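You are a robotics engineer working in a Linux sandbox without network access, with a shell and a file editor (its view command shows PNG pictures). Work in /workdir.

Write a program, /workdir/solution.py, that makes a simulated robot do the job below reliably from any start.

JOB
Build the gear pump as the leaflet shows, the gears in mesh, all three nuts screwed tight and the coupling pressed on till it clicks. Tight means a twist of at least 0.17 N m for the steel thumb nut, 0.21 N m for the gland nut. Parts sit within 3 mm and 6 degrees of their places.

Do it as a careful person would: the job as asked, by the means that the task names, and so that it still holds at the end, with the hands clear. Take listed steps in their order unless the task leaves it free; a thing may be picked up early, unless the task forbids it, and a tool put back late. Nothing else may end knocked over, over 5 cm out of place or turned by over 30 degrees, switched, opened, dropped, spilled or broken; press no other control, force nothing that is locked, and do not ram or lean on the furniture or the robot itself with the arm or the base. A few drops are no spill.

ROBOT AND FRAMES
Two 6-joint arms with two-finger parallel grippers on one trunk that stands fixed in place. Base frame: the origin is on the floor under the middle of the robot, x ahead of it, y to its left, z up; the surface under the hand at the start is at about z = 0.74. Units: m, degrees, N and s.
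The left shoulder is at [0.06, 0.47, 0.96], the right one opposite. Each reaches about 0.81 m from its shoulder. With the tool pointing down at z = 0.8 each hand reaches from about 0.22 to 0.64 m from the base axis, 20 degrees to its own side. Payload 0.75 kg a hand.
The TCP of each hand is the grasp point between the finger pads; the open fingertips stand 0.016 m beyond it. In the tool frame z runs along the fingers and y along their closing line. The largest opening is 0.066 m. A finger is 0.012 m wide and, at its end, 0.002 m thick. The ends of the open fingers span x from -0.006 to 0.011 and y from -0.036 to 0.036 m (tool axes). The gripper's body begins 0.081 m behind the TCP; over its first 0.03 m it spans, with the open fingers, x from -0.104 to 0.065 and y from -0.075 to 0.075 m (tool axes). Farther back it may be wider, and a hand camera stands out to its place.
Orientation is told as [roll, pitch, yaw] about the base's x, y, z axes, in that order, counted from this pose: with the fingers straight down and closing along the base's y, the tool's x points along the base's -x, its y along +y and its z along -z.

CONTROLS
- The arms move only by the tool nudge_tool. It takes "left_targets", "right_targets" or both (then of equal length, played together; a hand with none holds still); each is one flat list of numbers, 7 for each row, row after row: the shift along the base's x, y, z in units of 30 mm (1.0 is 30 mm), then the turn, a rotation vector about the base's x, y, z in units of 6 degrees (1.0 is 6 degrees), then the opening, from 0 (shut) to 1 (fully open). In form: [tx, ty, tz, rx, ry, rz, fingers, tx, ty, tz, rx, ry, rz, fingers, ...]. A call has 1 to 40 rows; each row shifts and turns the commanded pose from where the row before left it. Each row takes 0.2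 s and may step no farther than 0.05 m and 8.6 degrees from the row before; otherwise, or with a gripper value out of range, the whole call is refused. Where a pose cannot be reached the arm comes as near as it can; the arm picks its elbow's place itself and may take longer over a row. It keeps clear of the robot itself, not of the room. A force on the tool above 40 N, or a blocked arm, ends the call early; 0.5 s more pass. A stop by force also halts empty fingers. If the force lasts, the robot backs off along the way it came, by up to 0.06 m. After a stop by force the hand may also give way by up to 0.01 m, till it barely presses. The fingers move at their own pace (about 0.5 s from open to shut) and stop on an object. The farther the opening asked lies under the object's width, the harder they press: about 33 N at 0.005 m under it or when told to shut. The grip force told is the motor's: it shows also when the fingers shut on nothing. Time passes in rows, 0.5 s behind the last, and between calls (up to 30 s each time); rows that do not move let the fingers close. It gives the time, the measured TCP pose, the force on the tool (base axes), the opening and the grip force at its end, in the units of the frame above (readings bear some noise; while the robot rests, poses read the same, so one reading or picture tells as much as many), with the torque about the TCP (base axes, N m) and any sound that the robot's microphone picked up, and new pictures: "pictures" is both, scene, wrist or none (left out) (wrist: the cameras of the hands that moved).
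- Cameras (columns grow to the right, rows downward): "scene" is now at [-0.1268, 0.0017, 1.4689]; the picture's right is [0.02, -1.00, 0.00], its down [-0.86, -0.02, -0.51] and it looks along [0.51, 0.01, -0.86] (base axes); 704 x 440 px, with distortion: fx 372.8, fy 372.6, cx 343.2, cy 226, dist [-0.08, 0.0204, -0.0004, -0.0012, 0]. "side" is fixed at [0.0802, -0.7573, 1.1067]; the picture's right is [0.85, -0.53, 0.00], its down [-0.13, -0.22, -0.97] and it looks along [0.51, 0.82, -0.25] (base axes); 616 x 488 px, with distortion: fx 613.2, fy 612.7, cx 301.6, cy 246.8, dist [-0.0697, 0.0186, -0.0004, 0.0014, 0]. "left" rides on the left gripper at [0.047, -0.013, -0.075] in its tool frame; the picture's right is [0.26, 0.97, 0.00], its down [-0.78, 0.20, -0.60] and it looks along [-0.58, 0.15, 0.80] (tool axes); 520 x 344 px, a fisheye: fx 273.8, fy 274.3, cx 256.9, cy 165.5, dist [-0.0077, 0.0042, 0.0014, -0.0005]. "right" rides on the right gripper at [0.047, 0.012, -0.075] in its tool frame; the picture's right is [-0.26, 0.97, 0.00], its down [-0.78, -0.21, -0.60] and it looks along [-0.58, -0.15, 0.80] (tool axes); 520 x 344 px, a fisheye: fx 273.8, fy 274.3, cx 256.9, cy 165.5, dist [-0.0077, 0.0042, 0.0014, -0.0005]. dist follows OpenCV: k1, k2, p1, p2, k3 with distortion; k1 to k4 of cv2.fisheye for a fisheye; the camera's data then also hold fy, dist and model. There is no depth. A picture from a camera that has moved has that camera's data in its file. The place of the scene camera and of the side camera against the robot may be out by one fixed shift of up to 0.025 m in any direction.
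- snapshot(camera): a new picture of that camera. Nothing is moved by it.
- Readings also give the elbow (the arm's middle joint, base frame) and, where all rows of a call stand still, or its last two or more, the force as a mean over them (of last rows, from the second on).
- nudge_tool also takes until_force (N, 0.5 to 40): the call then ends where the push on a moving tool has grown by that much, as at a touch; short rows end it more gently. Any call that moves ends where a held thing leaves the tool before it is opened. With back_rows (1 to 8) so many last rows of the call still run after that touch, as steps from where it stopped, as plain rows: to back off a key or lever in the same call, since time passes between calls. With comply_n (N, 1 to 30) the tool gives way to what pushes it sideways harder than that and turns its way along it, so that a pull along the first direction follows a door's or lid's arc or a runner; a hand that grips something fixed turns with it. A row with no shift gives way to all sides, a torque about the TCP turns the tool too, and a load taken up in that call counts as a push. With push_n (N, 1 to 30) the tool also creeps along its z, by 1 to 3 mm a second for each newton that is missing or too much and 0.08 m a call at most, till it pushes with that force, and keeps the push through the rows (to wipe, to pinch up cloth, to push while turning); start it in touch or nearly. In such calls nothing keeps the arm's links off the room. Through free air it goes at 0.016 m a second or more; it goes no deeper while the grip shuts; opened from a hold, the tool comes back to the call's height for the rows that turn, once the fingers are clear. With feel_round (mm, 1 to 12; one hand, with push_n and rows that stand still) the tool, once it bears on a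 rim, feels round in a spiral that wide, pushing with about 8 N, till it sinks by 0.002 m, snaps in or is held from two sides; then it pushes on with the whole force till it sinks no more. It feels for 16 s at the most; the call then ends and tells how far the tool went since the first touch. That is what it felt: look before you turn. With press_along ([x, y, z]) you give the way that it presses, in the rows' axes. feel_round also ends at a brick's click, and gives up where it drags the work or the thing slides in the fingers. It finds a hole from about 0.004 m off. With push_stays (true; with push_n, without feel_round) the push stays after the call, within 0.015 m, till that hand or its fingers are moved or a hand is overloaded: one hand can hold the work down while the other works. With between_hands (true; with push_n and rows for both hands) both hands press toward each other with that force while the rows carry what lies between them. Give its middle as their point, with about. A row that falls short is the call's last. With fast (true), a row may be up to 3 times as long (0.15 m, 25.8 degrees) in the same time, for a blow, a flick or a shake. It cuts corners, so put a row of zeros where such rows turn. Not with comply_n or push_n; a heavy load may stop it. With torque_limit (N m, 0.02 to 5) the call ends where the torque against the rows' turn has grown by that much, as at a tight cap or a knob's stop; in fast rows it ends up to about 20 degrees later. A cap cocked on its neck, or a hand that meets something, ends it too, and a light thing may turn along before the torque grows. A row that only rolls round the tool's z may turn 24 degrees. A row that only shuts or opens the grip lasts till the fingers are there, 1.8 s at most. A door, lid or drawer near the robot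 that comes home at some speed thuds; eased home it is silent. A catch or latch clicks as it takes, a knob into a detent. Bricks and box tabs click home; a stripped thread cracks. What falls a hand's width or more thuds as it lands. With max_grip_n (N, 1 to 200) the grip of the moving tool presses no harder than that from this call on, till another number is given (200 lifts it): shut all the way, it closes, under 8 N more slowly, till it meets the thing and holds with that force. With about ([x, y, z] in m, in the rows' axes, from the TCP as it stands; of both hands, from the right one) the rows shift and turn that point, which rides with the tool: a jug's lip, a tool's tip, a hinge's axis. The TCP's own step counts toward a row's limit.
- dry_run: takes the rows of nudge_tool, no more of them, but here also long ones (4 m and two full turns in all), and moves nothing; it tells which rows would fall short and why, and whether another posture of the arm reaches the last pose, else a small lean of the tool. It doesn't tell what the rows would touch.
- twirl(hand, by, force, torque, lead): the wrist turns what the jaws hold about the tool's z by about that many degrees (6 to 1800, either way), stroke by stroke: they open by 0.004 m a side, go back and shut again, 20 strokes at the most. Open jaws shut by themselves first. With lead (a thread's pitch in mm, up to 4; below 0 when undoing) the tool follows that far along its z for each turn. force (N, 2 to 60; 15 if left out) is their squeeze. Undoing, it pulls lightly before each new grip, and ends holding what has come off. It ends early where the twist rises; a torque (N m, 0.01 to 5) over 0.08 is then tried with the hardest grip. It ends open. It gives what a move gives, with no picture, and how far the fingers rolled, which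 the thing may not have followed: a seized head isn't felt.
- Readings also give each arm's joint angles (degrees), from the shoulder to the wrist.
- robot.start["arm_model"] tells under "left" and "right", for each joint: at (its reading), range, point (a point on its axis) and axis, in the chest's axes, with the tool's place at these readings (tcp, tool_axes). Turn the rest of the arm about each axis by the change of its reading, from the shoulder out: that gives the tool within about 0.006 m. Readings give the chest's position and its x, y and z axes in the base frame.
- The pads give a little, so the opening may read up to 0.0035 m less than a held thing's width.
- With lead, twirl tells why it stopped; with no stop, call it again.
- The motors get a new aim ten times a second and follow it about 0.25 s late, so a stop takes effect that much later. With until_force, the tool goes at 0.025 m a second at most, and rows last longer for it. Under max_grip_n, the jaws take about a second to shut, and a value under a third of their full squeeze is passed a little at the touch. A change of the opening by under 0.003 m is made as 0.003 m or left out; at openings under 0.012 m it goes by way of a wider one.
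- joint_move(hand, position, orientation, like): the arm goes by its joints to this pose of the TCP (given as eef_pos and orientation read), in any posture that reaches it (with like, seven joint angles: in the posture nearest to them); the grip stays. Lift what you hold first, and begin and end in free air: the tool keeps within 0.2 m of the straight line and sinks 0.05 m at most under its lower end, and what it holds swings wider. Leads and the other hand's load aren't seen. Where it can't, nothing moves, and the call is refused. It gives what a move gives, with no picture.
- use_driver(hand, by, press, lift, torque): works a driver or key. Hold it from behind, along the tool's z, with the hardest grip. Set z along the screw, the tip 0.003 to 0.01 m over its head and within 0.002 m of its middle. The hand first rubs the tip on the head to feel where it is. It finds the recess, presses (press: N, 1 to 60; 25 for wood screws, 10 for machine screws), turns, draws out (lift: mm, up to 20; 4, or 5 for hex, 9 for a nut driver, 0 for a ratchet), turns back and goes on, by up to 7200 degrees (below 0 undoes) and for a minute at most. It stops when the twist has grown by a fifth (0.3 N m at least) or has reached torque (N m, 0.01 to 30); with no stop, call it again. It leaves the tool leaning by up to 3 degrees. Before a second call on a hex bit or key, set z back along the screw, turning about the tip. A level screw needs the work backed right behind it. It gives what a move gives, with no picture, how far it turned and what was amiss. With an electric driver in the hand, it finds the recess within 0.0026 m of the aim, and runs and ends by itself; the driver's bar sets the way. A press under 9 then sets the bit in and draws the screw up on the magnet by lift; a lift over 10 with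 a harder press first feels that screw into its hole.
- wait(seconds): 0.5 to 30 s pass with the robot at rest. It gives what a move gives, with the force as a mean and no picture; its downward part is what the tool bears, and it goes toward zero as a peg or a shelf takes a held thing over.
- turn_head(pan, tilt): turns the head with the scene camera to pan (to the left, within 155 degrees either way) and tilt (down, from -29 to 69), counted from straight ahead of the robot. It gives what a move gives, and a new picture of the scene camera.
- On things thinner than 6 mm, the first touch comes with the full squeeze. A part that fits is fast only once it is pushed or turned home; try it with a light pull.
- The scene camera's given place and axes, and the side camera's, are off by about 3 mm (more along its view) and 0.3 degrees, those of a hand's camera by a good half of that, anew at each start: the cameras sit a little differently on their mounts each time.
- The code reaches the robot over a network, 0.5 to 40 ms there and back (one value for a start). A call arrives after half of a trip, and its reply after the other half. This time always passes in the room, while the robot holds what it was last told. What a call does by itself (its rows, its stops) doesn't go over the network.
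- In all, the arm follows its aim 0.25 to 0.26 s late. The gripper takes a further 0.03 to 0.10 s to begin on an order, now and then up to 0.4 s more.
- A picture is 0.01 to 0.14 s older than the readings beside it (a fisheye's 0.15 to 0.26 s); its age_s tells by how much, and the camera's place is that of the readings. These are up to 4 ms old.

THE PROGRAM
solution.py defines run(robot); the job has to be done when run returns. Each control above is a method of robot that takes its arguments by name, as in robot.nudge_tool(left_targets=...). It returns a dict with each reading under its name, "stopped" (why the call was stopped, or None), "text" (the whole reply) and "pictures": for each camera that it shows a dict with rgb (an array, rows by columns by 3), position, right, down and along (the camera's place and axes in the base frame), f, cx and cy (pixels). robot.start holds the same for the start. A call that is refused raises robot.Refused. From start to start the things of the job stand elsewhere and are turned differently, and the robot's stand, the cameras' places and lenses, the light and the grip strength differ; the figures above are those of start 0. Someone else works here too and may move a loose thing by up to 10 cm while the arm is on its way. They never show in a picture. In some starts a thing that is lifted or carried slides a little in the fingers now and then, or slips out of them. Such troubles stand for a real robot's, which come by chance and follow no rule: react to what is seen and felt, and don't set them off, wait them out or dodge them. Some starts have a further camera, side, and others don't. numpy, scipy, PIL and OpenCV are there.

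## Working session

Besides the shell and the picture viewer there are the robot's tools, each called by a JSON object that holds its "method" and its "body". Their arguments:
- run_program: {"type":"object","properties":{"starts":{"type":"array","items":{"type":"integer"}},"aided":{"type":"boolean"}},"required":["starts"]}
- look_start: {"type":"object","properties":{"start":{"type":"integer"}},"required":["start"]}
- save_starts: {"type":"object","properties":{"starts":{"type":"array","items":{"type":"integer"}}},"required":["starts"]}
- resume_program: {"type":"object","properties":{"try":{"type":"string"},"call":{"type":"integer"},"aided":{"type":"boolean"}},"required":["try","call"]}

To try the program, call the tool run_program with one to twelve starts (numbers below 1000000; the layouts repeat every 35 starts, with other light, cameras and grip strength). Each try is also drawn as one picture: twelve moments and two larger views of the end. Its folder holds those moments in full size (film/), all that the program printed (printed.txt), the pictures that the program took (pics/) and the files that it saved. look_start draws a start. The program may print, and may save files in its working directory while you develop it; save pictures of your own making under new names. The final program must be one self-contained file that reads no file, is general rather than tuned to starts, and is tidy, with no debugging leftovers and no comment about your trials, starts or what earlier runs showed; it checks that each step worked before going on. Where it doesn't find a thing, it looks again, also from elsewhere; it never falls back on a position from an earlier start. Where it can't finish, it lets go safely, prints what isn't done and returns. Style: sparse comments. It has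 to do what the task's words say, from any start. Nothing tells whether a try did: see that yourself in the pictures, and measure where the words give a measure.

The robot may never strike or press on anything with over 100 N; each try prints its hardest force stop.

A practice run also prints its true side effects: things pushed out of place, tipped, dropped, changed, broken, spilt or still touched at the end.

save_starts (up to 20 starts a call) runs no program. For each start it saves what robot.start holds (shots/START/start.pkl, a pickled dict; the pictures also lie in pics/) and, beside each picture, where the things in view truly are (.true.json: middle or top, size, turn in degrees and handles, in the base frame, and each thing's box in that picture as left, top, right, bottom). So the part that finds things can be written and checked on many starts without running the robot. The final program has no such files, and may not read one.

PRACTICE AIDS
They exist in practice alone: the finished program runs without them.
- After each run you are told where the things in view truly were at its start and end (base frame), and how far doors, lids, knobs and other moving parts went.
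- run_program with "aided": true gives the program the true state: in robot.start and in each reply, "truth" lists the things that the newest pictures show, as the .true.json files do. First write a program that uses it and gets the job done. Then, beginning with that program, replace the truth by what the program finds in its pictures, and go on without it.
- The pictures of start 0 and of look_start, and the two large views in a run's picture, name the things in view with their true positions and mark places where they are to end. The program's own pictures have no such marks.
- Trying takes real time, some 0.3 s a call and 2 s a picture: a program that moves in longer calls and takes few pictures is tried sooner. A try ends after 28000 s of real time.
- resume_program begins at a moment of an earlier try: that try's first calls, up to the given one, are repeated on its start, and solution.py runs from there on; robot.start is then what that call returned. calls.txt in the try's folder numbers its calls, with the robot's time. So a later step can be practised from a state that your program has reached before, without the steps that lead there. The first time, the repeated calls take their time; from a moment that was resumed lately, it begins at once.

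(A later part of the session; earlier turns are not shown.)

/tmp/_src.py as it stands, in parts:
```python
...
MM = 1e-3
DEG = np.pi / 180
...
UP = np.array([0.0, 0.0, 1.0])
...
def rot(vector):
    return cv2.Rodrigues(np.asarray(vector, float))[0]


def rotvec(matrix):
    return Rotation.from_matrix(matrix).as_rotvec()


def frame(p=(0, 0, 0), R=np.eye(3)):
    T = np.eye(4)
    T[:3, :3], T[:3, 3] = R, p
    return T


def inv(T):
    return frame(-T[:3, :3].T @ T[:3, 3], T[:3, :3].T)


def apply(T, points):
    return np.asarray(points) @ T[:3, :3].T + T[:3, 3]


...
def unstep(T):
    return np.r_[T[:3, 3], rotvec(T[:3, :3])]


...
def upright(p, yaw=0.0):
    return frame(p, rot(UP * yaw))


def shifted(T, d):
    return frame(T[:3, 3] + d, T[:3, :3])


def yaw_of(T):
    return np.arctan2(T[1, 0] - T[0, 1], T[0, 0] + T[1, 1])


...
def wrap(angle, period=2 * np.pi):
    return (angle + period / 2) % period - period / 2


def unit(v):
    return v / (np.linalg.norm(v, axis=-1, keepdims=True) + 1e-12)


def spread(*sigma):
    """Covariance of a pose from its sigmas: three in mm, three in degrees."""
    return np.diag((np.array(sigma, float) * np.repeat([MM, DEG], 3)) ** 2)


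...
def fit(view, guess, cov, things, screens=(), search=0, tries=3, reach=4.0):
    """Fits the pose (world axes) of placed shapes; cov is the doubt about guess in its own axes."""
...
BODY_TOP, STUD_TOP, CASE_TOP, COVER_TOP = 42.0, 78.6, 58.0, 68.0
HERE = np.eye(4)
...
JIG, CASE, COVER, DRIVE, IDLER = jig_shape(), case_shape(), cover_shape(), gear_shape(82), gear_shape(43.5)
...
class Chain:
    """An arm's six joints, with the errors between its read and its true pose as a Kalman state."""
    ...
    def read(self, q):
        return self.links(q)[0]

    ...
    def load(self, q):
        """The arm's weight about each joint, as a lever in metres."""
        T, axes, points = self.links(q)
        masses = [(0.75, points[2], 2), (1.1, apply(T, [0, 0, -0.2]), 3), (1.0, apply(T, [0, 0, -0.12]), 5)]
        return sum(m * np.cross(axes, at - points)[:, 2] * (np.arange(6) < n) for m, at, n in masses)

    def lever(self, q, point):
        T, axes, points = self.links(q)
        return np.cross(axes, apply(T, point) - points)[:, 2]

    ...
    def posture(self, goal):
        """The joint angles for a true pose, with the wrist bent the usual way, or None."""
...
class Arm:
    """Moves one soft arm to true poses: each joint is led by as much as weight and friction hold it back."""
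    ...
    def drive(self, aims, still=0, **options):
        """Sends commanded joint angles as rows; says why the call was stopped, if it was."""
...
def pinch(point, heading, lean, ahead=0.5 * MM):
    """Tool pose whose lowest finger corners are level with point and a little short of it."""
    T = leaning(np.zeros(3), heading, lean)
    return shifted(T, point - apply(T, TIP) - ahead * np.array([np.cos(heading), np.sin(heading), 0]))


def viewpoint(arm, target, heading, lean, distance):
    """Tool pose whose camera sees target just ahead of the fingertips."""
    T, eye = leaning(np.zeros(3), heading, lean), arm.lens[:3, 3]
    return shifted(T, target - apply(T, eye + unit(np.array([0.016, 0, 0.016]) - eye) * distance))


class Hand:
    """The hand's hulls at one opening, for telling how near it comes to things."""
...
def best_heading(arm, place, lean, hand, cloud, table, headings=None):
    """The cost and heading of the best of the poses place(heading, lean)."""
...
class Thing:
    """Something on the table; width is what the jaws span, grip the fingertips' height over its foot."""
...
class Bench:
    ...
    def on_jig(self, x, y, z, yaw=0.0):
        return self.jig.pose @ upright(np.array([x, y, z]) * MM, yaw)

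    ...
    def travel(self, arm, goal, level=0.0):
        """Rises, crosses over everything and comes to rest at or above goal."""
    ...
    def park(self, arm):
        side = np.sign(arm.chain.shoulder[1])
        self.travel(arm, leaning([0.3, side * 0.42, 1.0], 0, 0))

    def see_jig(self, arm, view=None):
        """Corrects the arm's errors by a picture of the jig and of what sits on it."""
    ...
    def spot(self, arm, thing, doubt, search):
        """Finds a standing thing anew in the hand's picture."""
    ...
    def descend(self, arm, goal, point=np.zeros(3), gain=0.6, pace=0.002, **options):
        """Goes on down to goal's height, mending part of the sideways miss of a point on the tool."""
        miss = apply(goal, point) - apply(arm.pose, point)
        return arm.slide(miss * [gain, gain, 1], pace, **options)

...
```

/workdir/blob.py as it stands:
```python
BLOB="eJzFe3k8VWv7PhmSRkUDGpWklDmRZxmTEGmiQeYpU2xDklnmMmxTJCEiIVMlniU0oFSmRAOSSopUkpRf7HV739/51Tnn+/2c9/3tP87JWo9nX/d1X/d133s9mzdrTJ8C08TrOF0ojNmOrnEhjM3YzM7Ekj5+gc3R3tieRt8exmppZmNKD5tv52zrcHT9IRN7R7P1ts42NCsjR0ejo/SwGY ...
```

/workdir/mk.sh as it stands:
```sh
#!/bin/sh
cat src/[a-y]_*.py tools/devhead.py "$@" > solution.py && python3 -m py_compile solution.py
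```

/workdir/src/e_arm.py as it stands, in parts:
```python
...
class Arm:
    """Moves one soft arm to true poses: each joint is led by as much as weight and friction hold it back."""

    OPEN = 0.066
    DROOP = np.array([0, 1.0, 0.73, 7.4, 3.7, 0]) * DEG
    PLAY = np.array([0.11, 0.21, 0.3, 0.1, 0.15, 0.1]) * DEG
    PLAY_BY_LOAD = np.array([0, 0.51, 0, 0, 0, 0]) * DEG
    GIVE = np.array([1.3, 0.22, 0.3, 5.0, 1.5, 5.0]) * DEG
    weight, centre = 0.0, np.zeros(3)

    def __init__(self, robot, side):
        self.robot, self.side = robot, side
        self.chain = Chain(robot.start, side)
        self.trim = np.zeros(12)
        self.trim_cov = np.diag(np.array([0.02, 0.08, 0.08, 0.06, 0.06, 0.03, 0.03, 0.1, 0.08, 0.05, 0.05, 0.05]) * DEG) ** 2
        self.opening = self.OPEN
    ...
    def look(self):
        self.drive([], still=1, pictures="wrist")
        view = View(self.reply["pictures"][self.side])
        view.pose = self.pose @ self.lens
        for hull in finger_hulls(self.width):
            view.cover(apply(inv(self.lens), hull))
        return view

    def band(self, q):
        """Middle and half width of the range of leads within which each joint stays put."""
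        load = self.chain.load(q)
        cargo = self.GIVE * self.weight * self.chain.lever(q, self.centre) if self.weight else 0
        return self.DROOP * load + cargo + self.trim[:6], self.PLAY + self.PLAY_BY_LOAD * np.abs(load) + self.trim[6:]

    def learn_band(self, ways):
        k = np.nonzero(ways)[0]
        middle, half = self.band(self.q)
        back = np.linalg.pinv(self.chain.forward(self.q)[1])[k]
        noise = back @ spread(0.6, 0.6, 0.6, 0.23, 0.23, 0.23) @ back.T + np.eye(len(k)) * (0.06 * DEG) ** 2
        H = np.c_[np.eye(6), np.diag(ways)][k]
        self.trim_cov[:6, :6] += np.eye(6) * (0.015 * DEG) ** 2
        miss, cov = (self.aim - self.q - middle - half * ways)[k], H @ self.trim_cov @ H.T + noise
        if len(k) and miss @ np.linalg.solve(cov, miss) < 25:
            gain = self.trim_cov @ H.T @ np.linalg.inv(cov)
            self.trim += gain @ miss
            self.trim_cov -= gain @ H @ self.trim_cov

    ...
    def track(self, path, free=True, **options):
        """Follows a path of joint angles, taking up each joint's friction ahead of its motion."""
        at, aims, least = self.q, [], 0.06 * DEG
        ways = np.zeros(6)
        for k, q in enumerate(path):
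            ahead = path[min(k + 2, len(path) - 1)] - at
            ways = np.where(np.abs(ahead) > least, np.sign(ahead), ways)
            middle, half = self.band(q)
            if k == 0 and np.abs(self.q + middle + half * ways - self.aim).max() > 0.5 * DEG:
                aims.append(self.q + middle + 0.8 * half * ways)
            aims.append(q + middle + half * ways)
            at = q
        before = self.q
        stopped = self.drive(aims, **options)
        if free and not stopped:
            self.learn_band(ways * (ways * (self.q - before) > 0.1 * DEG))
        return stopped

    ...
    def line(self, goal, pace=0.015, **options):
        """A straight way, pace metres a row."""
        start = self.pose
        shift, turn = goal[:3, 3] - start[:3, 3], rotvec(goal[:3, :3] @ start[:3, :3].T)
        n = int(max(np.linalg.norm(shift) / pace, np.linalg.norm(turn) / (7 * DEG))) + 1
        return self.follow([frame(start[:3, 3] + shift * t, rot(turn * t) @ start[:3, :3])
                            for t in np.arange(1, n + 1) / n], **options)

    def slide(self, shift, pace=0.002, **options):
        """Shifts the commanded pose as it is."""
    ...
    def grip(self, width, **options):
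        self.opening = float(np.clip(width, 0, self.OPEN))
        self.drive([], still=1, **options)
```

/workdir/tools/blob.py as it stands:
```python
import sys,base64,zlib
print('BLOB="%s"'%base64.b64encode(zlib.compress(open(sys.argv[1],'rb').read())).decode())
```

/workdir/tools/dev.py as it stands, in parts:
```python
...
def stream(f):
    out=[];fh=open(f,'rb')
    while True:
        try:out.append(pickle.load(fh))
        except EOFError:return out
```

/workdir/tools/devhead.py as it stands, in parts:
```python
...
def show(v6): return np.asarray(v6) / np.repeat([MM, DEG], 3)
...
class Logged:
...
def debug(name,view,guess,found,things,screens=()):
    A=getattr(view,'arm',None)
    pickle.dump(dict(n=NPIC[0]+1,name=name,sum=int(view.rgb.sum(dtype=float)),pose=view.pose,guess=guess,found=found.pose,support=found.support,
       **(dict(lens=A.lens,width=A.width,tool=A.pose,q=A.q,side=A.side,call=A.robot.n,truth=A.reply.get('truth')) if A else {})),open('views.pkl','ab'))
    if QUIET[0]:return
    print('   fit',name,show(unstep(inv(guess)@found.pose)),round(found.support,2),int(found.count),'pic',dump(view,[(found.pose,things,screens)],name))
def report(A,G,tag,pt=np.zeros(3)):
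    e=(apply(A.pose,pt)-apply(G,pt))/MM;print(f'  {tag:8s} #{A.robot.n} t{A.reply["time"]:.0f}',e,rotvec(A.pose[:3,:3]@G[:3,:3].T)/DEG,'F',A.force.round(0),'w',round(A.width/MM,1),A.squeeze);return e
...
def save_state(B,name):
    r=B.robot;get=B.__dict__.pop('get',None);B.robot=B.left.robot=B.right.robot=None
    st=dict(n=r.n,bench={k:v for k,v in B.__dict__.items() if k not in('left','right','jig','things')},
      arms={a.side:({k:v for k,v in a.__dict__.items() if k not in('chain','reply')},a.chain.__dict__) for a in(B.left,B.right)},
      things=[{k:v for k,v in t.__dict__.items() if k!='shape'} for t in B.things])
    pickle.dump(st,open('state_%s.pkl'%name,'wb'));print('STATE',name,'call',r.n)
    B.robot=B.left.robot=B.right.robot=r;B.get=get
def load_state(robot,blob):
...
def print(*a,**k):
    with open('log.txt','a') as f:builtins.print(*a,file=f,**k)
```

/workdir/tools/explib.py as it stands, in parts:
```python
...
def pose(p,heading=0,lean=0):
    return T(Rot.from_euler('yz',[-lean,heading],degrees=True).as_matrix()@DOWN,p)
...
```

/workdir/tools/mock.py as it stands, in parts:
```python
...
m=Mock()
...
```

```bash
cd /workdir && python3 - <<'E'
import sys;sys.path.insert(0,'/workdir/tools')
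from dev import *
o=pickle.load(open('runs/028_start0/out.pkl','rb'))
st=pickle.load(open('shots/0/start.pkl','rb'));c=Chain(st,'right')
S=pickle.load(open('runs/026_start0/state_casehigh.pkl','rb'));held=S['bench']['held']
for a,b in((10,40),(45,80),(85,105)):print('loaded',np.mean([(x[3]-x[4])/DEG for x in o[a:b]],0).round(2))
print('empty',(np.array([-0.08,-2.19,-1.09,-1.81,-0.88,0.86])-np.array([0,-.2,-.4,-1.5,-.7,.8])).round(2))
q=o[20][4];print('lever',c.lever(q,apply(held,[0,0,.008])).round(3),'load',c.load(q).round(3),(Arm.DROOP*c.load(q)/DEG).round(2))
E
```

```text
loaded [-0.17 -3.23 -0.37 -0.69 -0.54  1.16]
loaded [-0.19 -3.75 -0.5  -0.38 -0.49  0.69]
loaded [-0.16 -3.61 -1.19 -0.03 -0.01  0.43]
empty [-0.08 -1.99 -0.69 -0.31 -0.18  0.06]
lever [ 0.   -0.71 -0.43 -0.07 -0.1   0.03] load [ 0.   -1.47 -0.66 -0.04 -0.03  0.  ] [ 0.   -1.46 -0.48 -0.29 -0.09  0.  ]
```

```bash
cd /workdir
python3 - <<'E'
s=open('src/e_arm.py').read()
s=s.replace("GIVE = np.array([1.3, 0.22, 0.3, 5.0, 1.5, 5.0]) * DEG","GIVE = np.array([0, 0.28, 0.17, 0.3, 0.4, 5.0]) * DEG")
s=s.replace('''        return self.DROOP * load + cargo + self.trim[:6], self.PLAY + self.PLAY_BY_LOAD * np.abs(load) + self.trim[6:]
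''','''        return (self.DROOP * load + cargo + self.trim[:6],
                self.PLAY + self.PLAY_BY_LOAD * np.abs(load + cargo / DEG * 0.6) + self.trim[6:])

    def carry(self, weight, centre=np.zeros(3)):
        """Tells of a load in the hand; what is learnt under it is forgotten with it."""
        if self.weight:
            self.trim, self.trim_cov = self.bare
        self.bare = self.trim.copy(), self.trim_cov.copy()
        self.weight, self.centre = weight, centre
''')
s=s.replace('''        self.trim_cov[:6, :6] += np.eye(6) * (0.015 * DEG) ** 2
''','''        self.trim_cov[:6, :6] += np.eye(6) * (0.015 * DEG) ** 2
        self.trim_cov += np.diag(np.array([0, 3, 2, 2, 2, 2, 0, 2, 0, 0, 0, 0]) * 0.01 * DEG * self.weight) ** 2
''')
s=s.replace("self.learn_band(ways * (ways * (self.q - before) > 0.1 * DEG))","self.learn_band(ways * ((ways * (self.q - before) > 0.1 * DEG) | (ways * (path[-1] - before) > 0.35 * DEG)))")
open('src/e_arm.py','w').write(s)
E
cat > lib2.py <<'E'
class Mouth:
    """Where a point on the tool is to go in; offsets are outward from the shoulder, across and up."""
    def __init__(self, arm, goal, point):
        self.arm, self.goal, self.point = arm, goal, point
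        out = unit((apply(goal, point) - arm.chain.shoulder) * [1, 1, 0])
        self.axes = np.array([out, np.cross(UP, out), UP]) * MM
    def at(self, *offset):
        return shifted(self.goal, np.array(offset) @ self.axes)
    def miss(self):
        return self.axes @ (apply(self.arm.pose, self.point) - apply(self.goal, self.point)) / MM ** 2
    def say(self,tag):
        print(f'   {tag:6s} #{self.arm.robot.n}',self.miss().round(1),(rotvec(self.arm.pose[:3,:3]@self.goal[:3,:3].T)/DEG).round(1),self.arm.force.round(0)[2])
def peck(B,m,side=0,short=1.5,need=2,over=3.5,sweep=2.0):
    A=m.arm
    A.line(m.at(-short-2,side,14),.006);A.line(m.at(-short-1,side,7),.004);m.say('hover')
    for _ in range(2):
        B.descend(A,m.at(-short,side,min(2.5,m.miss()[2]-1)),m.point,.8);m.say('near')
        if m.miss()[2]<2 or abs(m.miss()[1]-side)<.6:break
    for _ in range(3):
        B.descend(A,m.at(-short,side,-over),m.point);m.say('land')
        if m.miss()[2]<.7:break
    for _ in range(2):
        w=m.miss()
        if w[2]>-need and w[0]<sweep-1:
            A.slide(np.array([sweep-w[0],.5*(side-w[1]),-.3*(sweep-w[0])])@m.axes,.0006);m.say('sweep')
    return m.miss()[2]<-need
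def take_case(B,R,th):
    lean=45*DEG;P=np.array([0,-45.5,2.5])*MM
    def G(pose,z=0):return shifted(pinch(apply(pose,P),yaw_of(pose),lean,0),[0,0,z*MM])
    R.opening=.058
    B.travel(R,viewpoint(R,th.pose[:3,3],30*DEG,15*DEG,.19));B.spot(R,th,spread(4,4,.7,.2,.2,3),20)
    B.travel(R,G(th.pose));R.line(G(th.pose,45));B.spot(R,th,spread(1,1,.7,.2,.2,1),6)
    R.line(G(th.pose,20),.005);B.spot(R,th,spread(1,1,.7,.2,.2,1),6)
    B.descend(R,G(th.pose),pace=.004);report(R,G(th.pose),'down');B.spot(R,th,spread(1,1,.7,.2,.2,1),0)
    R.grip(0);report(R,G(th.pose),'shut');B.spot(R,th,spread(2,2,.7,.2,.2,2),8);held=inv(R.pose)@th.pose
    R.carry(4.5,apply(held,[0,0,.008]))
    R.line(shifted(R.pose,[0,0,.02]),.005);R.line(shifted(R.pose,[0,0,.04]),.01)
    th.pose=R.pose@held;B.spot(R,th,spread(1,1,1,2,2,1),8);return inv(R.pose)@th.pose
E
cat > exp17.py <<'E'
def run(robot):
    robot=Logged(robot);B=load_state(robot,BLOB);L,R=B.left,B.right;th=B.get('case')[0];QUIET[0]=1
    held=take_case(B,R,th)
    S=B.on_jig(0,0,STUD_TOP);N=np.array([0,-54*MM,0]);F=-N
    def at(z,tilt=0,yaw=0,x=0,y=0):return S@frame(N+np.array([x,y,z])*MM,rot([tilt*DEG,0,yaw*DEG]))@frame(-N)@inv(held)
    def where(tag):
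        T=inv(S)@R.pose@held;n,f=(apply(T,N)-N)/MM,(apply(T,F)-F)/MM
        print(f'  {tag:6s} #{robot.n}',n.round(1),f.round(1),'roll %.1f'%(rotvec(T[:3,:3])[1]/DEG),R.force.round(0));return n,f
    def see():
        nonlocal held
        th.pose=R.pose@held;v=R.look();B.see_jig(R,v);g=R.pose@held;things=[(CASE,HERE)]
        f=fit(v,g,spread(.5,.5,.5,1,1,.5),things,[],4);debug('case',v,g,f,things);held=inv(R.pose)@f.pose
    B.travel(R,at(40,4));R.line(at(20,4));see();R.line(at(30,4));R.line(at(12,4),.006);see();where('high')
    for trial in range(7):
        ok=peck(B,Mouth(R,at(0,4),apply(held,N)));print('OK' if ok else 'no',(R.trim/DEG)[[1,2,3,4,5,7]].round(1))
        if ok:R.line(at(6,4),.003,free=False)
E
python3 tools/blob.py runs/023_start0/state_pins.pkl > blob.py && ./mk.sh blob.py lib1.py lib2.py exp17.py && python3 tools/mock.py 2>&1 | tail -5; tail -5 /tmp/mock/log.txt
```

```text
OK [ 0.9  0.4  0.1  0.1 -0.7 -0.3]
   hover  #205 [-2.5 -0.1  7. ] [ 0. -0.  0.] -1.0
   near   #206 [-1.7  0.   2.5] [ 0. -0.  0.] -1.0
   land   #207 [-1.2  0.1 -2.8] [ 0.1 -0.1  0. ] -1.0
OK [ 0.9  0.4  0.1  0.1 -0.7 -0.3]
```

{"method": "resume_program", "body": {"try": "023_start0", "call": 152}}

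```text
start 0: the program ran to its end; ended at 302 s after 60 calls; force stops 15, the hardest at 40 N; side effects: gp case is still touched; picture: runs/029_start0/film.png
truly, at the start (base frame, m): dowel pin middle [0.585, 0.25, 0.76], turned -90.0 degrees; dowel pin middle [0.585, 0.202, 0.76], turned -90.0 degrees; carbon bush middle [0.416, 0.087, 0.747], turned -119.0 degrees; carbon bush middle [0.363, 0.126, 0.747], turned -54.0 degrees; gear case middle [0.494, -0.177, 0.748], turned -93.0 degrees; drive gear middle [0.585, 0.364, 0.785], turned -79.0 degrees; idler gear middle [0.585, 0.304, 0.766], turned -79.0 degrees; pump cover middle [0.658, -0.192, 0.752], turned -77.0 degrees; shaft seal middle [0.473, 0.183, 0.747], turned -88.0 degrees; steel thumb nut middle [0.388, -0.088, 0.75], turned -84.0 degrees; steel thumb nut middle [0.313, -0.071, 0.75], turned -68.0 degrees; gland nut middle [0.362, -0.218, 0.75], turned -69.0 degrees; shaft coupling middle [0.389, 0.285, 0.752], turned -64.0 degrees
truly, at the end (base frame, m): dowel pin middle [0.589, -0.006, 0.786], turned -152.0 degrees; dowel pin middle [0.589, 0.066, 0.786], turned -64.0 degrees; carbon bush middle [0.575, 0.017, 0.775], turned -23.0 degrees; carbon bush middle [0.575, 0.043, 0.775], turned 53.0 degrees; gear case middle [0.574, 0.029, 0.822], turned -90.0 degrees; drive gear middle [0.585, 0.364, 0.785], turned -79.0 degrees; idler gear middle [0.585, 0.304, 0.766], turned -79.0 degrees; pump cover middle [0.658, -0.192, 0.752], turned -77.0 degrees; shaft seal middle [0.473, 0.183, 0.747], turned -88.0 degrees; steel thumb nut middle [0.388, -0.088, 0.75], turned -84.0 degrees; steel thumb nut middle [0.313, -0.071, 0.75], turned -68.0 degrees; gland nut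 middle [0.362, -0.218, 0.75], turned -69.0 degrees; shaft coupling middle [0.389, 0.285, 0.752], turned -64.0 degrees; gear pump leaflet middle [0.759, 0.129, 0.873], turned -86.0 degrees
```

```bash
cd /workdir && cut -c1-150 runs/029_start0/log.txt
```

```text
  down     #160 t231 [ 0.94 -0.44  2.8 ] [ 0.38 -0.1  -0.31] F [-6. -5.  8.] w 57.7 0.1
  shut     #162 t234 [ 2.66 -0.97  3.36] [ 0.35 -0.3  -0.71] F [-5. -6.  8.] w 41.8 33.0
  high   #173 [ 1.  -2.7 10.7] [ 1.4 -2.9 17.5] roll -0.1 [ 3.  3. -2.]
   # 174 nudge_tool stopped in row 2 (right hand): the force on the tool passed its limit at 40 N (the readings are from after the stop); the commande
   hover  #175 [ 5.2  0.6 19.1] [ 1.4 -0.8 -0.3] -13.0
   # 176 nudge_tool stopped in row 3 (right hand): the force on the tool passed its limit at 40 N (the readings are from after the stop); the commande
   near   #176 [ 3.9  0.5 15.9] [ 1.  -0.7  0. ] -2.0
   land   #177 [ 0.5  0.4 -1.9] [ 0.8 -0.7  0.2] -2.0
   sweep  #178 [-0.1  0.5 -6.9] [ 0.5 -0.3  0.2] -3.0
OK [-0.2 -0.3 -0.1 -0.1  0.3  0.2]
   # 180 nudge_tool stopped in row 4 (right hand): the force on the tool passed its limit at 40 N (the readings are from after the stop); the commande
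   # 181 nudge_tool stopped in row 5 (right hand): the force on the tool passed its limit at 40 N (the readings are from after the stop); the commande
   hover  #181 [13.3  0.5 30.8] [ 1.9 -2.3  0.2] -2.0
   near   #182 [ 3.9 -0.1  2. ] [ 1.4 -2.7  1.4] -1.0
   land   #183 [ 2.5 -0.4  1.8] [ 1.8 -3.2  1.4] 2.0
   land   #184 [-0.7  0.  -4.6] [ 2.  -2.9  1.2] -2.0
OK [-0.2 -0.3 -0.1 -0.1  0.3  0.2]
   # 186 nudge_tool stopped in row 5 (right hand): the force on the tool passed its limit at 40 N (the readings are from after the stop); the commande
   hover  #187 [ 3.7 -0.6 15.5] [ 1.3 -1.2 -0.4] -6.0
   near   #188 [-1.  -0.  -1.9] [ 0.9 -1.  -0. ] -7.0
   land   #189 [-1. -0. -2.] [ 1.  -1.1 -0.1] -7.0
OK [-0.2 -0.3 -0.1 -0.1  0.3  0.2]
   # 191 nudge_tool stopped in row 3 (right hand): the force on the tool passed its limit at 40 N (the readings are from after the stop); the commande
   hover  #192 [ 3.6  1.2 16.4] [ 1.3 -1.1 -0.1] -5.0
   near   #193 [-1.2 -0.  -0.4] [ 0.8 -0.9  0. ] -5.0
   land   #194 [-1.  -0.4 -1.4] [ 0.9 -1.1  0.1] -5.0
   sweep  #195 [-0.1 -0.2  1. ] [ 1.  -1.2 -0.1] -5.0
   sweep  #196 [4.5 0.7 3.6] [ 1.4 -1.4 -0.2] -3.0
no [-0.1  0.2 -0.   0.3  0.1  0.2]
   # 197 nudge_tool stopped in row 4 (right hand): the force on the tool passed its limit at 40 N (the readings are from after the stop); the commande
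   # 198 nudge_tool stopped in row 3 (right hand): the force on the tool passed its limit at 40 N (the readings are from after the stop); the commande
   hover  #198 [-1.8 -0.3  1.1] [-0.6 -0.1  0.3] -0.0
   near   #199 [-1.7 -0.2  1.1] [-0.6 -0.2  0.4] 0.0
   land   #200 [-0.9 -0.2 -1. ] [-0.6 -0.3  0.6] -0.0
   sweep  #201 [-0.9  0.2 -8.4] [-0.8  0.3  0.4] -3.0
OK [-0.1  0.2 -0.   0.3  0.1  0.2]
   # 202 nudge_tool stopped in row 6 (right hand): the force on the tool passed its limit at 40 N (the readings are from after the stop); the commande
   # 203 nudge_tool stopped in row 4 (right hand): the force on the tool passed its limit at 40 N (the readings are from after the stop); the commande
   # 204 nudge_tool stopped in row 4 (right hand): the force on the tool passed its limit at 40 N (the readings are from after the stop); the commande
   hover  #204 [-1.1  0.2 -5.2] [-1.   0.5  0.5] -2.0
   near   #205 [-1.1  0.1 -5.3] [-1.   0.4  0.5] -1.0
   land   #206 [-1.1  0.1 -5.4] [-1.   0.4  0.5] -2.0
OK [-0.1  0.2 -0.   0.3  0.1  0.2]
   # 207 nudge_tool stopped in row 5 (right hand): the force on the tool passed its limit at 40 N (the readings are from after the stop); the commande
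   # 208 nudge_tool stopped in row 4 (right hand): the force on the tool passed its limit at 40 N (the readings are from after the stop); the commande
   # 209 nudge_tool stopped in row 3 (right hand): the force on the tool passed its limit at 40 N (the readings are from after the stop); the commande
   hover  #209 [-1.1  0.2 -1.4] [-1.2  0.5  0.3] -4.0
   near   #210 [-1.1 -0.1 -5.5] [-1.4  0.1  0.7] -3.0
   land   #211 [-1.2 -0.1 -5.5] [-1.4  0.   0.7] -7.0
OK [-0.1  0.2 -0.   0.3  0.1  0.2]
   # 212 nudge_tool stopped in row 3 (right hand): the force on the tool passed its limit at 40 N (the readings are from after the stop); the commande
```

```bash
cd /workdir
cat >> lib2.py <<'E'
def plan2(B,arm,th,seat,leans,period=None,opening=None,slack=7*MM,takes=None,puts=None):
    """lean, take heading, put heading; period: the thing's yaw matters modulo period"""
    cloud=B.cloud(th);wide,narrow=Hand(opening or th.width+10*MM),Hand(th.width+slack);best=(np.inf,None)
    for lean in np.array(leans)*DEG:
        G=lambda pose:(lambda h,a:th.grasp(pose,h,a))
        if period is None:
            put=best_heading(arm,G(seat),lean,narrow,cloud,B.table,puts)
            if put[0]<best[0]:
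                take=best_heading(arm,G(th.pose),lean,wide,cloud,B.table,takes);best=min(best,(put[0]+.5*take[0],(lean,take[1],put[1])),key=lambda b:b[0])
            continue
        toward=seat[:3,3]-arm.chain.shoulder
        for h in (puts if puts is not None else np.arctan2(toward[1],toward[0])+np.arange(-63,64,9)*DEG):
            put=best_heading(arm,G(seat),lean,narrow,cloud,B.table,[h])
            if put[0]<best[0]:
                hs=h+wrap(yaw_of(th.pose)-yaw_of(seat),period)+(np.arange(-3,4)*period if period<1 else np.zeros(1))
                take=best_heading(arm,G(th.pose),lean,wide,cloud,B.table,hs);best=min(best,(put[0]+.5*take[0],(lean,take[1],h)),key=lambda b:b[0])
    return best
def grasp(self,pose,heading,lean):return pinch(apply(pose,[*getattr(self,'handle',(0,0)),self.grip]),heading,lean)
Thing.grasp=grasp
def take_plate(B,A,th,heading,lean,opening,weight):
    rel=heading-yaw_of(th.pose)
    def G(z=0):return shifted(th.grasp(th.pose,yaw_of(th.pose)+rel,lean),[0,0,z*MM])
    A.opening=opening
    B.travel(A,G());A.line(shifted(G(70),-G()[:3,2]*[.03,.03,0]),.02);B.spot(A,th,spread(4,4,.7,.2,.2,3),20)
    A.line(G(40));A.line(G(22),.005);B.spot(A,th,spread(1,1,.7,.2,.2,1),6)
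    B.descend(A,G(),pace=.004);report(A,G(),'down');B.spot(A,th,spread(1,1,.7,.2,.2,1),0)
    A.grip(0);report(A,G(),'shut');B.spot(A,th,spread(2,2,.7,.2,.2,2),8);held=inv(A.pose)@th.pose
    A.carry(weight,apply(held,[0,0,.008]))
    A.line(shifted(A.pose,[0,0,.02]),.005);A.line(shifted(A.pose,[0,0,.03]),.01)
    th.pose=A.pose@held;B.spot(A,th,spread(1,1,1,2,2,1),8);h2=inv(A.pose)@th.pose;print('  slid',show(unstep(inv(held)@h2)));th.pose=None;return h2
def put_down(B,A,th,held,spot,opening):
    G=lambda z:shifted(spot,[0,0,z*MM])@inv(held)
    B.travel(A,G(0));A.line(G(25));A.line(G(10),.005);B.descend(A,G(-1.5),pace=.003);report(A,G(0),'put')
    T=A.pose@held;th.pose=upright([*T[:2,3],B.table],yaw_of(T))
    A.grip(opening);A.carry(0);A.line(shifted(A.pose,[0,0,.03]),.006);A.line(shifted(A.pose,[0,0,.03]))
E
cat > exp18.py <<'E'
def run(robot):
    robot=Logged(robot);B=load_state(robot,BLOB);L,R=B.left,B.right;th=B.get('case')[0];QUIET[0]=1
    th.width,th.grip,th.handle=41*MM,3*MM,(0,-45.5*MM);spot=upright([.43,.08,.74])
    c,p=plan2(B,R,th,spot,(15,20,25,30,35),2*np.pi,.058,puts=[0]);print(c,np.array(p)/DEG)
    held=take_plate(B,R,th,p[1],p[0],.056,4.5);put_down(B,R,th,held,spot,.054);B.park(R)
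    th.handle=(0,45.5*MM)
    c,p=plan2(B,L,th,B.on_jig(0,0,70),(35,38,41),2*np.pi,.058,puts=[0]);print(c,np.array(p)/DEG,L.chain.posture(th.grasp(B.on_jig(0,0,70),0,p[0]))/DEG)
    QUIET[0]=0;held=take_plate(B,L,th,p[1],p[0],.056,4.5);A=L
    S=B.on_jig(0,0,STUD_TOP);N=np.array([0,54*MM,0]);F=-N
    def at(z,tilt=0,yaw=0,x=0,y=0):return S@frame(N+np.array([x,y,z])*MM,rot([-tilt*DEG,0,yaw*DEG]))@frame(-N)@inv(held)
    def where(tag):
        T=inv(S)@A.pose@held;n,f=(apply(T,N)-N)/MM,(apply(T,F)-F)/MM
        print(f'  {tag:6s} #{robot.n}',n.round(1),f.round(1),'roll %.1f'%(rotvec(T[:3,:3])[1]/DEG),A.force.round(0));return n,f
    def see():
        nonlocal held
        th.pose=A.pose@held;v=A.look();B.see_jig(A,v);g=A.pose@held;things=[(CASE,HERE)]
        f=fit(v,g,spread(.5,.5,.5,1,1,.5),things,[],4);debug('case',v,g,f,things);held=inv(A.pose)@f.pose
    B.travel(A,at(40,4));A.line(at(22,4));see();A.line(at(12,4),.006);see();where('high');B.held=held;save_state(B,'casehigh')
    for trial in range(7):
        ok=peck(B,Mouth(A,at(0,4),apply(held,N)));print('OK' if ok else 'no',(A.trim/DEG)[[1,2,3,4,5,7]].round(1))
        if ok:A.line(at(6,4),.003,free=False)
E
./mk.sh blob.py lib1.py lib2.py exp18.py && python3 tools/mock.py 2>&1 | tail -5; grep -v fit /tmp/mock/log.txt | head -12
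```

```text
1.0671058342492479 [35. -3.  0.]
  down     #159 t10 [-1.48 -1.15 -1.16] [-0.11  0.26  0.08] F [ 0. -0. -1.] w 56.0 0.1
  shut     #161 t11 [-1.48 -1.15 -1.16] [-0.11  0.26  0.08] F [ 0. -0. -1.] w 7.0 0.1
  slid [-0. -0. -0. -0.  0.  0.]
  put      #170 t25 [ 0.19 -0.28 -1.46] [ 0.05 -0.1  -0.14] F [ 0. -0. -1.] w 7.0 0.1
0.4997705796677188 [38.   -0.14  0.  ] [ 45.18  52.7   58.07 -36.31  47.57  63.68]
  down     #182 t46 [-0.71 -0.34  0.14] [-0.05  0.13 -0.09] F [-0. -0. -0.] w 56.0 0.0
  shut     #184 t47 [-0.71 -0.34  0.14] [-0.05  0.13 -0.09] F [-0. -0. -0.] w 7.0 0.0
  slid [-0.  0. -0.  0. -0. -0.]
  high   #194 [-0.2 -0.1 11.8] [-0.3  0.2 19.5] roll 0.1 [-0. -0. -0.]
STATE casehigh call 194
   hover  #196 [-2.   0.9  7.6] [-0.1 -0.2  0.1] -0.0
```

{"method": "resume_program", "body": {"try": "023_start0", "call": 152}}

```text
start 0: the program ran to its end; ended at 334 s after 84 calls; force stops 10, the hardest at 40 N; side effects: gp case is still touched; picture: runs/030_start0/film.png
truly, at the start (base frame, m): dowel pin middle [0.585, 0.25, 0.76], turned -90.0 degrees; dowel pin middle [0.585, 0.202, 0.76], turned -90.0 degrees; carbon bush middle [0.416, 0.087, 0.747], turned -119.0 degrees; carbon bush middle [0.363, 0.126, 0.747], turned -54.0 degrees; gear case middle [0.494, -0.177, 0.748], turned -93.0 degrees; drive gear middle [0.585, 0.364, 0.785], turned -79.0 degrees; idler gear middle [0.585, 0.304, 0.766], turned -79.0 degrees; pump cover middle [0.658, -0.192, 0.752], turned -77.0 degrees; shaft seal middle [0.473, 0.183, 0.747], turned -88.0 degrees; steel thumb nut middle [0.388, -0.088, 0.75], turned -84.0 degrees; steel thumb nut middle [0.313, -0.071, 0.75], turned -68.0 degrees; gland nut middle [0.362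, -0.218, 0.75], turned -69.0 degrees; shaft coupling middle [0.389, 0.285, 0.752], turned -64.0 degrees
truly, at the end (base frame, m): dowel pin middle [0.589, -0.006, 0.786], turned -152.0 degrees; dowel pin middle [0.589, 0.066, 0.786], turned -64.0 degrees; carbon bush middle [0.575, 0.017, 0.775], turned -23.0 degrees; carbon bush middle [0.575, 0.043, 0.775], turned 53.0 degrees; gear case middle [0.579, 0.029, 0.844], turned -89.0 degrees; drive gear middle [0.585, 0.364, 0.785], turned -79.0 degrees; idler gear middle [0.585, 0.304, 0.766], turned -79.0 degrees; pump cover middle [0.658, -0.192, 0.752], turned -77.0 degrees; shaft seal middle [0.473, 0.183, 0.747], turned -88.0 degrees; steel thumb nut middle [0.388, -0.088, 0.75], turned -84.0 degrees; steel thumb nut middle [0.313, -0.071, 0.75], turned -68.0 degrees; gland nut middle [0.362, -0.218, 0.75], turned -69.0 degrees; shaft coupling middle [0.389, 0.285, 0.752], turned -64.0 degrees; gear pump leaflet middle [0.759, 0.129, 0.873], turned -86.0 degrees
```

```bash
cd /workdir && cut -c1-130 runs/030_start0/log.txt
```

```text
1.0671058342492479 [35. -3.  0.]
  down     #159 t229 [-0.71 -0.06 -0.04] [ 0.14 -0.1   0.19] F [-4. -3.  5.] w 56.0 0.0
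  shut     #161 t231 [ 1.47 -0.47  0.57] [ 0.22  0.06 -0.09] F [-4. -4.  6.] w 41.5 32.9
  slid [ 2.17  0.13 -0.97 -0.73 -3.36 -1.56]
  put      #170 t245 [1.62 3.33 3.13] [ 1.11 -0.4   0.23] F [-2. -2.  0.] w 40.6 31.1
0.5043866767414863 [38.    0.23  0.  ] [ 45.18  52.7   58.07 -36.31  47.57  63.68]
   fit gear case [ 1.09 -0.15 -0.3   0.03 -0.01 -0.89] 0.85 234 pic 1
   fit gear case [-0.2  -0.03  0.32  0.01  0.06  0.  ] 0.74 331 pic 2
  down     #182 t267 [ 0.85 -0.49  2.21] [-0.07  0.21 -0.15] F [-4.  4.  4.] w 55.7 0.1
   fit gear case [-0.04 -0.04  0.07 -0.04  0.01 -0.  ] 0.76 314 pic 3
  shut     #184 t269 [1.79 0.01 1.85] [-0.33  0.22  0.16] F [-4.  4.  6.] w 41.5 33.1
   fit gear case [ 0.03 -0.36 -0.27  0.03 -0.03 -0.62] 0.77 317 pic 4
   fit gear case [ 2.86  0.04 -1.43  1.21 -5.71  1.66] 0.74 309 pic 5
  slid [ 2.81 -0.07 -1.64  1.21 -5.74  1.6 ]
   fit jig [-0.27  0.36  0.01 -0.04  0.07  0.06] 0.65 112 pic 6
   fit case [ 0.13 -0.01 -0.12  0.04 -0.16  0.16] 0.71 298 pic 7
   fit jig [-0.19 -0.29  0.05 -0.03 -0.04  0.02] 0.8 137 pic 8
   fit case [ 0.04 -0.04 -0.02  0.03 -0.07  0.02] 0.69 289 pic 9
  high   #194 [-0.3 -0.4 11. ] [-0.5 -0.2 18.4] roll -0.1 [-4.  4. -2.]
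STATE casehigh call 194
   hover  #196 [-2.9  0.4  6.1] [ 0.4  0.1 -0.1] -13.0
   near   #197 [-1.8  0.8  7.1] [ 0.3 -0.2 -0.1] -11.0
   near   #198 [-0.  -0.1  8.3] [-0.3 -0.5 -0.1] -9.0
   land   #199 [ 0.2 -0.4  3.5] [-0.8 -0.9 -0.1] -7.0
   land   #200 [-0.6 -0.7 -0.1] [-1.  -1.1 -0.1] -6.0
   sweep  #201 [ 0.8 -0.8  1.2] [-1.2 -1.3 -0.2] -6.0
   sweep  #202 [ 3.1 -0.1  5.1] [-1.5 -1.5 -0.1] -5.0
no [-0.3 -0.2  0.  -0.2  0.2  0.4]
   hover  #204 [ 2.7 -0.4 15.9] [-0.6 -0.6  0. ] -6.0
   near   #205 [-1.4  0.   2.7] [-0.7 -0.7 -0. ] -8.0
   land   #206 [-0.8 -0.1  1.8] [-1.  -1.1 -0. ] -7.0
   land   #207 [-0.  -0.2  0.5] [-1.2 -1.4 -0.1] -5.0
   sweep  #208 [-0.1 -0.2  0.5] [-1.2 -1.4 -0.1] -4.0
   sweep  #209 [ 1.5 -0.4  2.8] [-1.5 -1.6 -0. ] -4.0
no [-0.9 -0.  -0.  -0.   0.2  0.6]
   # 211 nudge_tool stopped in row 2 (left hand): the force on the tool passed its limit at 40 N (the readings are from after the 
   hover  #211 [-8.2  0.4  1.1] [ 1.2  0.7 -0.9] -0.0
   near   #212 [-5.   0.5  1.5] [ 1.4  1.  -0.7] -0.0
   land   #213 [-2.2  0.6  1.1] [ 1.2  0.7 -0.7] 4.0
   land   #214 [-1.1 -0.1 -3.9] [ 1.1  0.7 -0.7] 1.0
OK [-1.5 -0.3  0.  -0.   0.3  0.9]
   # 215 nudge_tool stopped in row 6 (left hand): the force on the tool passed its limit at 40 N (the readings are from after the 
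   # 216 nudge_tool stopped in row 5 (left hand): the force on the tool passed its limit at 40 N (the readings are from after the 
   # 217 nudge_tool stopped in row 4 (left hand): the force on the tool passed its limit at 40 N (the readings are from after the 
   hover  #217 [1.9 0.9 1.4] [0.7 0.1 0.1] -2.0
   near   #218 [1.7 0.9 1.3] [0.6 0.2 0.2] 0.0
   land   #219 [1.5 1.  1.4] [ 0.3 -0.4 -0.1] 4.0
   land   #220 [1.5 0.9 1.3] [ 0.1 -0.8 -0.2] 5.0
   land   #221 [1.6 0.9 1.3] [-0.1 -1.2 -0.2] 8.0
no [-1.5 -0.3  0.  -0.   0.3  0.9]
   # 222 nudge_tool stopped in row 5 (left hand): the force on the tool passed its limit at 40 N (the readings are from after the 
   # 223 nudge_tool stopped in row 4 (left hand): the force on the tool passed its limit at 40 N (the readings are from after the 
   hover  #223 [ 3.3 -0.5 11.8] [-0.1 -0.8  0.1] -2.0
   near   #224 [-1.2 -0.2 -3.2] [ 0.  -1.  -0.5] -4.0
   land   #225 [-1.1 -0.  -4.3] [ 0.1 -1.2 -0.6] -4.0
OK [-1.5 -0.3  0.  -0.   0.3  0.9]
   # 227 nudge_tool stopped in row 3 (left hand): the force on the tool passed its limit at 40 N (the readings are from after the 
   # 228 nudge_tool stopped in row 4 (left hand): the force on the tool passed its limit at 40 N (the readings are from after the 
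   hover  #228 [ 3.  -1.   8.6] [-0.7 -0.7 -0.3] -2.0
   near   #229 [-0.9 -0.4 -2.3] [-0.4 -0.4 -0.8] -4.0
   land   #230 [-1.  -0.1 -3.4] [-0.4 -0.6 -0.9] -4.0
OK [-1.5 -0.3  0.  -0.   0.3  0.9]
   # 232 nudge_tool stopped in row 3 (left hand): the force on the tool passed its limit at 40 N (the readings are from after the 
   # 233 nudge_tool stopped in row 5 (left hand): the force on the tool passed its limit at 40 N (the readings are from after the 
   hover  #233 [ 6.6 -2.2 16.8] [-0.9 -1.1 -0.4] -3.0
   near   #234 [-0.9 -0.1 -3.5] [-0.5 -0.8 -0.7] -3.0
   land   #235 [-0.9 -0.1 -3.6] [-0.5 -0.9 -0.8] -4.0
OK [-1.5 -0.3  0.  -0.   0.3  0.9]
```

```bash
cd /workdir && python3 - <<'E'
import sys;sys.path.insert(0,'tools')
from dev import *
last=None
for d in stream('runs/030_start0/drive.pkl'):
    if d['side']=='left' and 180<=d['n']<=216:
        if last and d['by']!='look':print(d['n'],d['by'][:5],d['rows'],'dt%.1f'%(d['t']-last['t']),'dq',((d['q']-last['q'])/DEG)[1:3].round(2),'lead',((d['aim']-d['q'])/DEG)[1:3].round(2),'m',(d['m']/DEG)[1:3].round(2),'h',(d['h']/DEG)[1:3].round(2),d['F'].round(0),'S' if d['stop'] else '')
        last=d
E
grep '#' runs/030_start0/log.txt | grep stopped | head -2
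```

```text
182 slide 6 dt1.8 dq [ 2.61 -0.13] lead [-0.15 -0.42] m [-1.07 -0.37] h [0.83 0.38] [-4.  4.  4.] 
184 grip 0 dt1.5 dq [ 0.03 -0.01] lead [-0.21 -0.38] m [-1.07 -0.37] h [0.83 0.38] [-4.  4.  6.] 
186 track 6 dt1.8 dq [-2.96  0.22] lead [-2.7  -0.09] m [-1.73 -0.62] h [1.03 0.38] [  7.  -9. -14.] 
187 track 5 dt1.5 dq [-4.12  0.08] lead [-2.72 -0.3 ] m [-1.7  -0.66] h [1.02 0.38] [  5.  -5. -13.] 
189 track 5 dt1.8 dq [-9.25 -2.35] lead [-2.55 -1.21] m [-1.65 -0.75] h [1.   0.38] [  2.  -1. -13.] 
190 track 8 dt2.1 dq [ 23.92 -44.77] lead [-0.43 -2.18] m [-2.15 -0.93] h [1.22 0.38] [-14.  13.  -5.] 
191 track 3 dt1.2 dq [2.06 1.06] lead [-0.79 -0.75] m [-2.08 -1.07] h [1.26 0.38] [-3.  2. -2.] 
193 track 2 dt1.3 dq [0.53 0.73] lead [-0.84 -0.83] m [-2.08 -1.07] h [1.25 0.38] [-1.  1. -0.] 
195 track 2 dt1.1 dq [-0.03  0.98] lead [-4.34 -0.32] m [-2.11 -1.06] h [1.23 0.38] [ 22. -20. -13.] 
196 track 1 dt0.7 dq [-0.02 -0.01] lead [-4.32 -0.37] m [-2.56 -1.02] h [1.57 0.38] [ 13. -12. -13.] 
197 slide 2 dt1.0 dq [-0.03 -0.03] lead [-3.8  -0.56] m [-2.57 -1.  ] h [1.57 0.38] [ 10.  -8. -11.] 
198 slide 3 dt1.1 dq [-0.06  0.01] lead [-3.38 -0.34] m [-2.57 -1.  ] h [1.57 0.38] [ 15. -14.  -9.] 
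199 slide 6 dt1.7 dq [-0.05  1.27] lead [-2.79 -0.31] m [-2.57 -1.  ] h [1.56 0.38] [ 14. -13.  -7.] 
200 slide 4 dt1.3 dq [-0.04  0.88] lead [-2.51 -0.27] m [-2.56 -0.99] h [1.56 0.38] [10. -8. -6.] 
201 slide 5 dt1.5 dq [ 0.01 -0.18] lead [-1.85 -1.2 ] m [-2.56 -1.  ] h [1.56 0.38] [-7.  7. -6.] 
202 slide 3 dt1.1 dq [-0.01 -0.68] lead [-1.53 -1.05] m [-2.57 -1.  ] h [1.57 0.38] [-10.   9.  -5.] 
203 track 3 dt1.3 dq [-0.07 -0.67] lead [-4.87 -1.62] m [-2.56 -0.99] h [1.56 0.38] [ 14. -12. -19.] 
204 track 2 dt0.9 dq [-0.01 -1.76] lead [-3.   -0.06] m [-3.05 -1.11] h [1.8  0.38] [ 1. -2. -6.] 
205 slide 7 dt1.9 dq [-0.03  2.75] lead [-2.94 -0.22] m [-3.13 -0.78] h [1.82 0.38] [ 13. -13.  -8.] 
206 slide 4 dt1.3 dq [-0.07  0.45] lead [-2.45 -0.25] m [-3.13 -0.78] h [1.82 0.38] [ 10. -10.  -7.] 
207 slide 3 dt1.1 dq [0.04 0.33] lead [-2.21 -0.07] m [-3.13 -0.78] h [1.82 0.38] [ 8. -8. -5.] 
208 slide 4 dt1.3 dq [-0.03  0.05] lead [-1.66 -1.  ] m [-3.13 -0.78] h [1.82 0.38] [ 1. -1. -4.] 
209 slide 4 dt1.3 dq [-0.01 -0.35] lead [-1.12 -1.56] m [-3.13 -0.78] h [1.82 0.38] [-11.  10.  -4.] 
210 track 3 dt1.2 dq [-0.01 -0.6 ] lead [-5.58 -2.27] m [-3.12 -0.77] h [1.82 0.38] [ 22. -21. -20.] 
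211 track 3 dt0.8 dq [-0.01 -0.03] lead [0. 0.] m [-3.73 -1.09] h [2.09 0.38] [-6.  5. -0.] S
212 slide 3 dt1.1 dq [ 0.97 -2.05] lead [ 0.42 -0.45] m [-3.74 -1.09] h [2.1  0.38] [-14.  12.  -0.] 
213 slide 3 dt1.1 dq [ 0.54 -0.9 ] lead [ 0.81 -0.38] m [-3.75 -1.09] h [2.1  0.38] [-12.  11.   4.] 
214 slide 3 dt1.1 dq [ 0.62 -0.18] lead [ 0.68 -0.23] m [-3.75 -1.09] h [2.1  0.38] [-4.  4.  1.] 
215 track 5 dt1.8 dq [ 0.01 -0.7 ] lead [0. 0.] m [-3.76 -1.09] h [2.11 0.38] [-3.  3. -2.] S
216 track 4 dt1.4 dq [ 0.05 -0.46] lead [0. 0.] m [-3.76 -1.09] h [2.11 0.38] [-2.  1. -2.] S
   # 211 nudge_tool stopped in row 2 (left hand): the force on the tool passed its limit at 40 N (the readings are from after the stop); the commanded pose is now the measured one | stopped in row 2 (left hand): the force on the tool passed its limit at 40 N (the readings are from after the stop); the commanded pose is now the measured one
   # 215 nudge_tool stopped in row 6 (left hand): the force on the tool passed its limit at 40 N (the readings are from after the stop); the commanded pose is now the measured one | stopped in row 6 (left hand): the force on the tool passed its limit at 40 N (the readings are from after the stop); the commanded pose is now the measured one
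```

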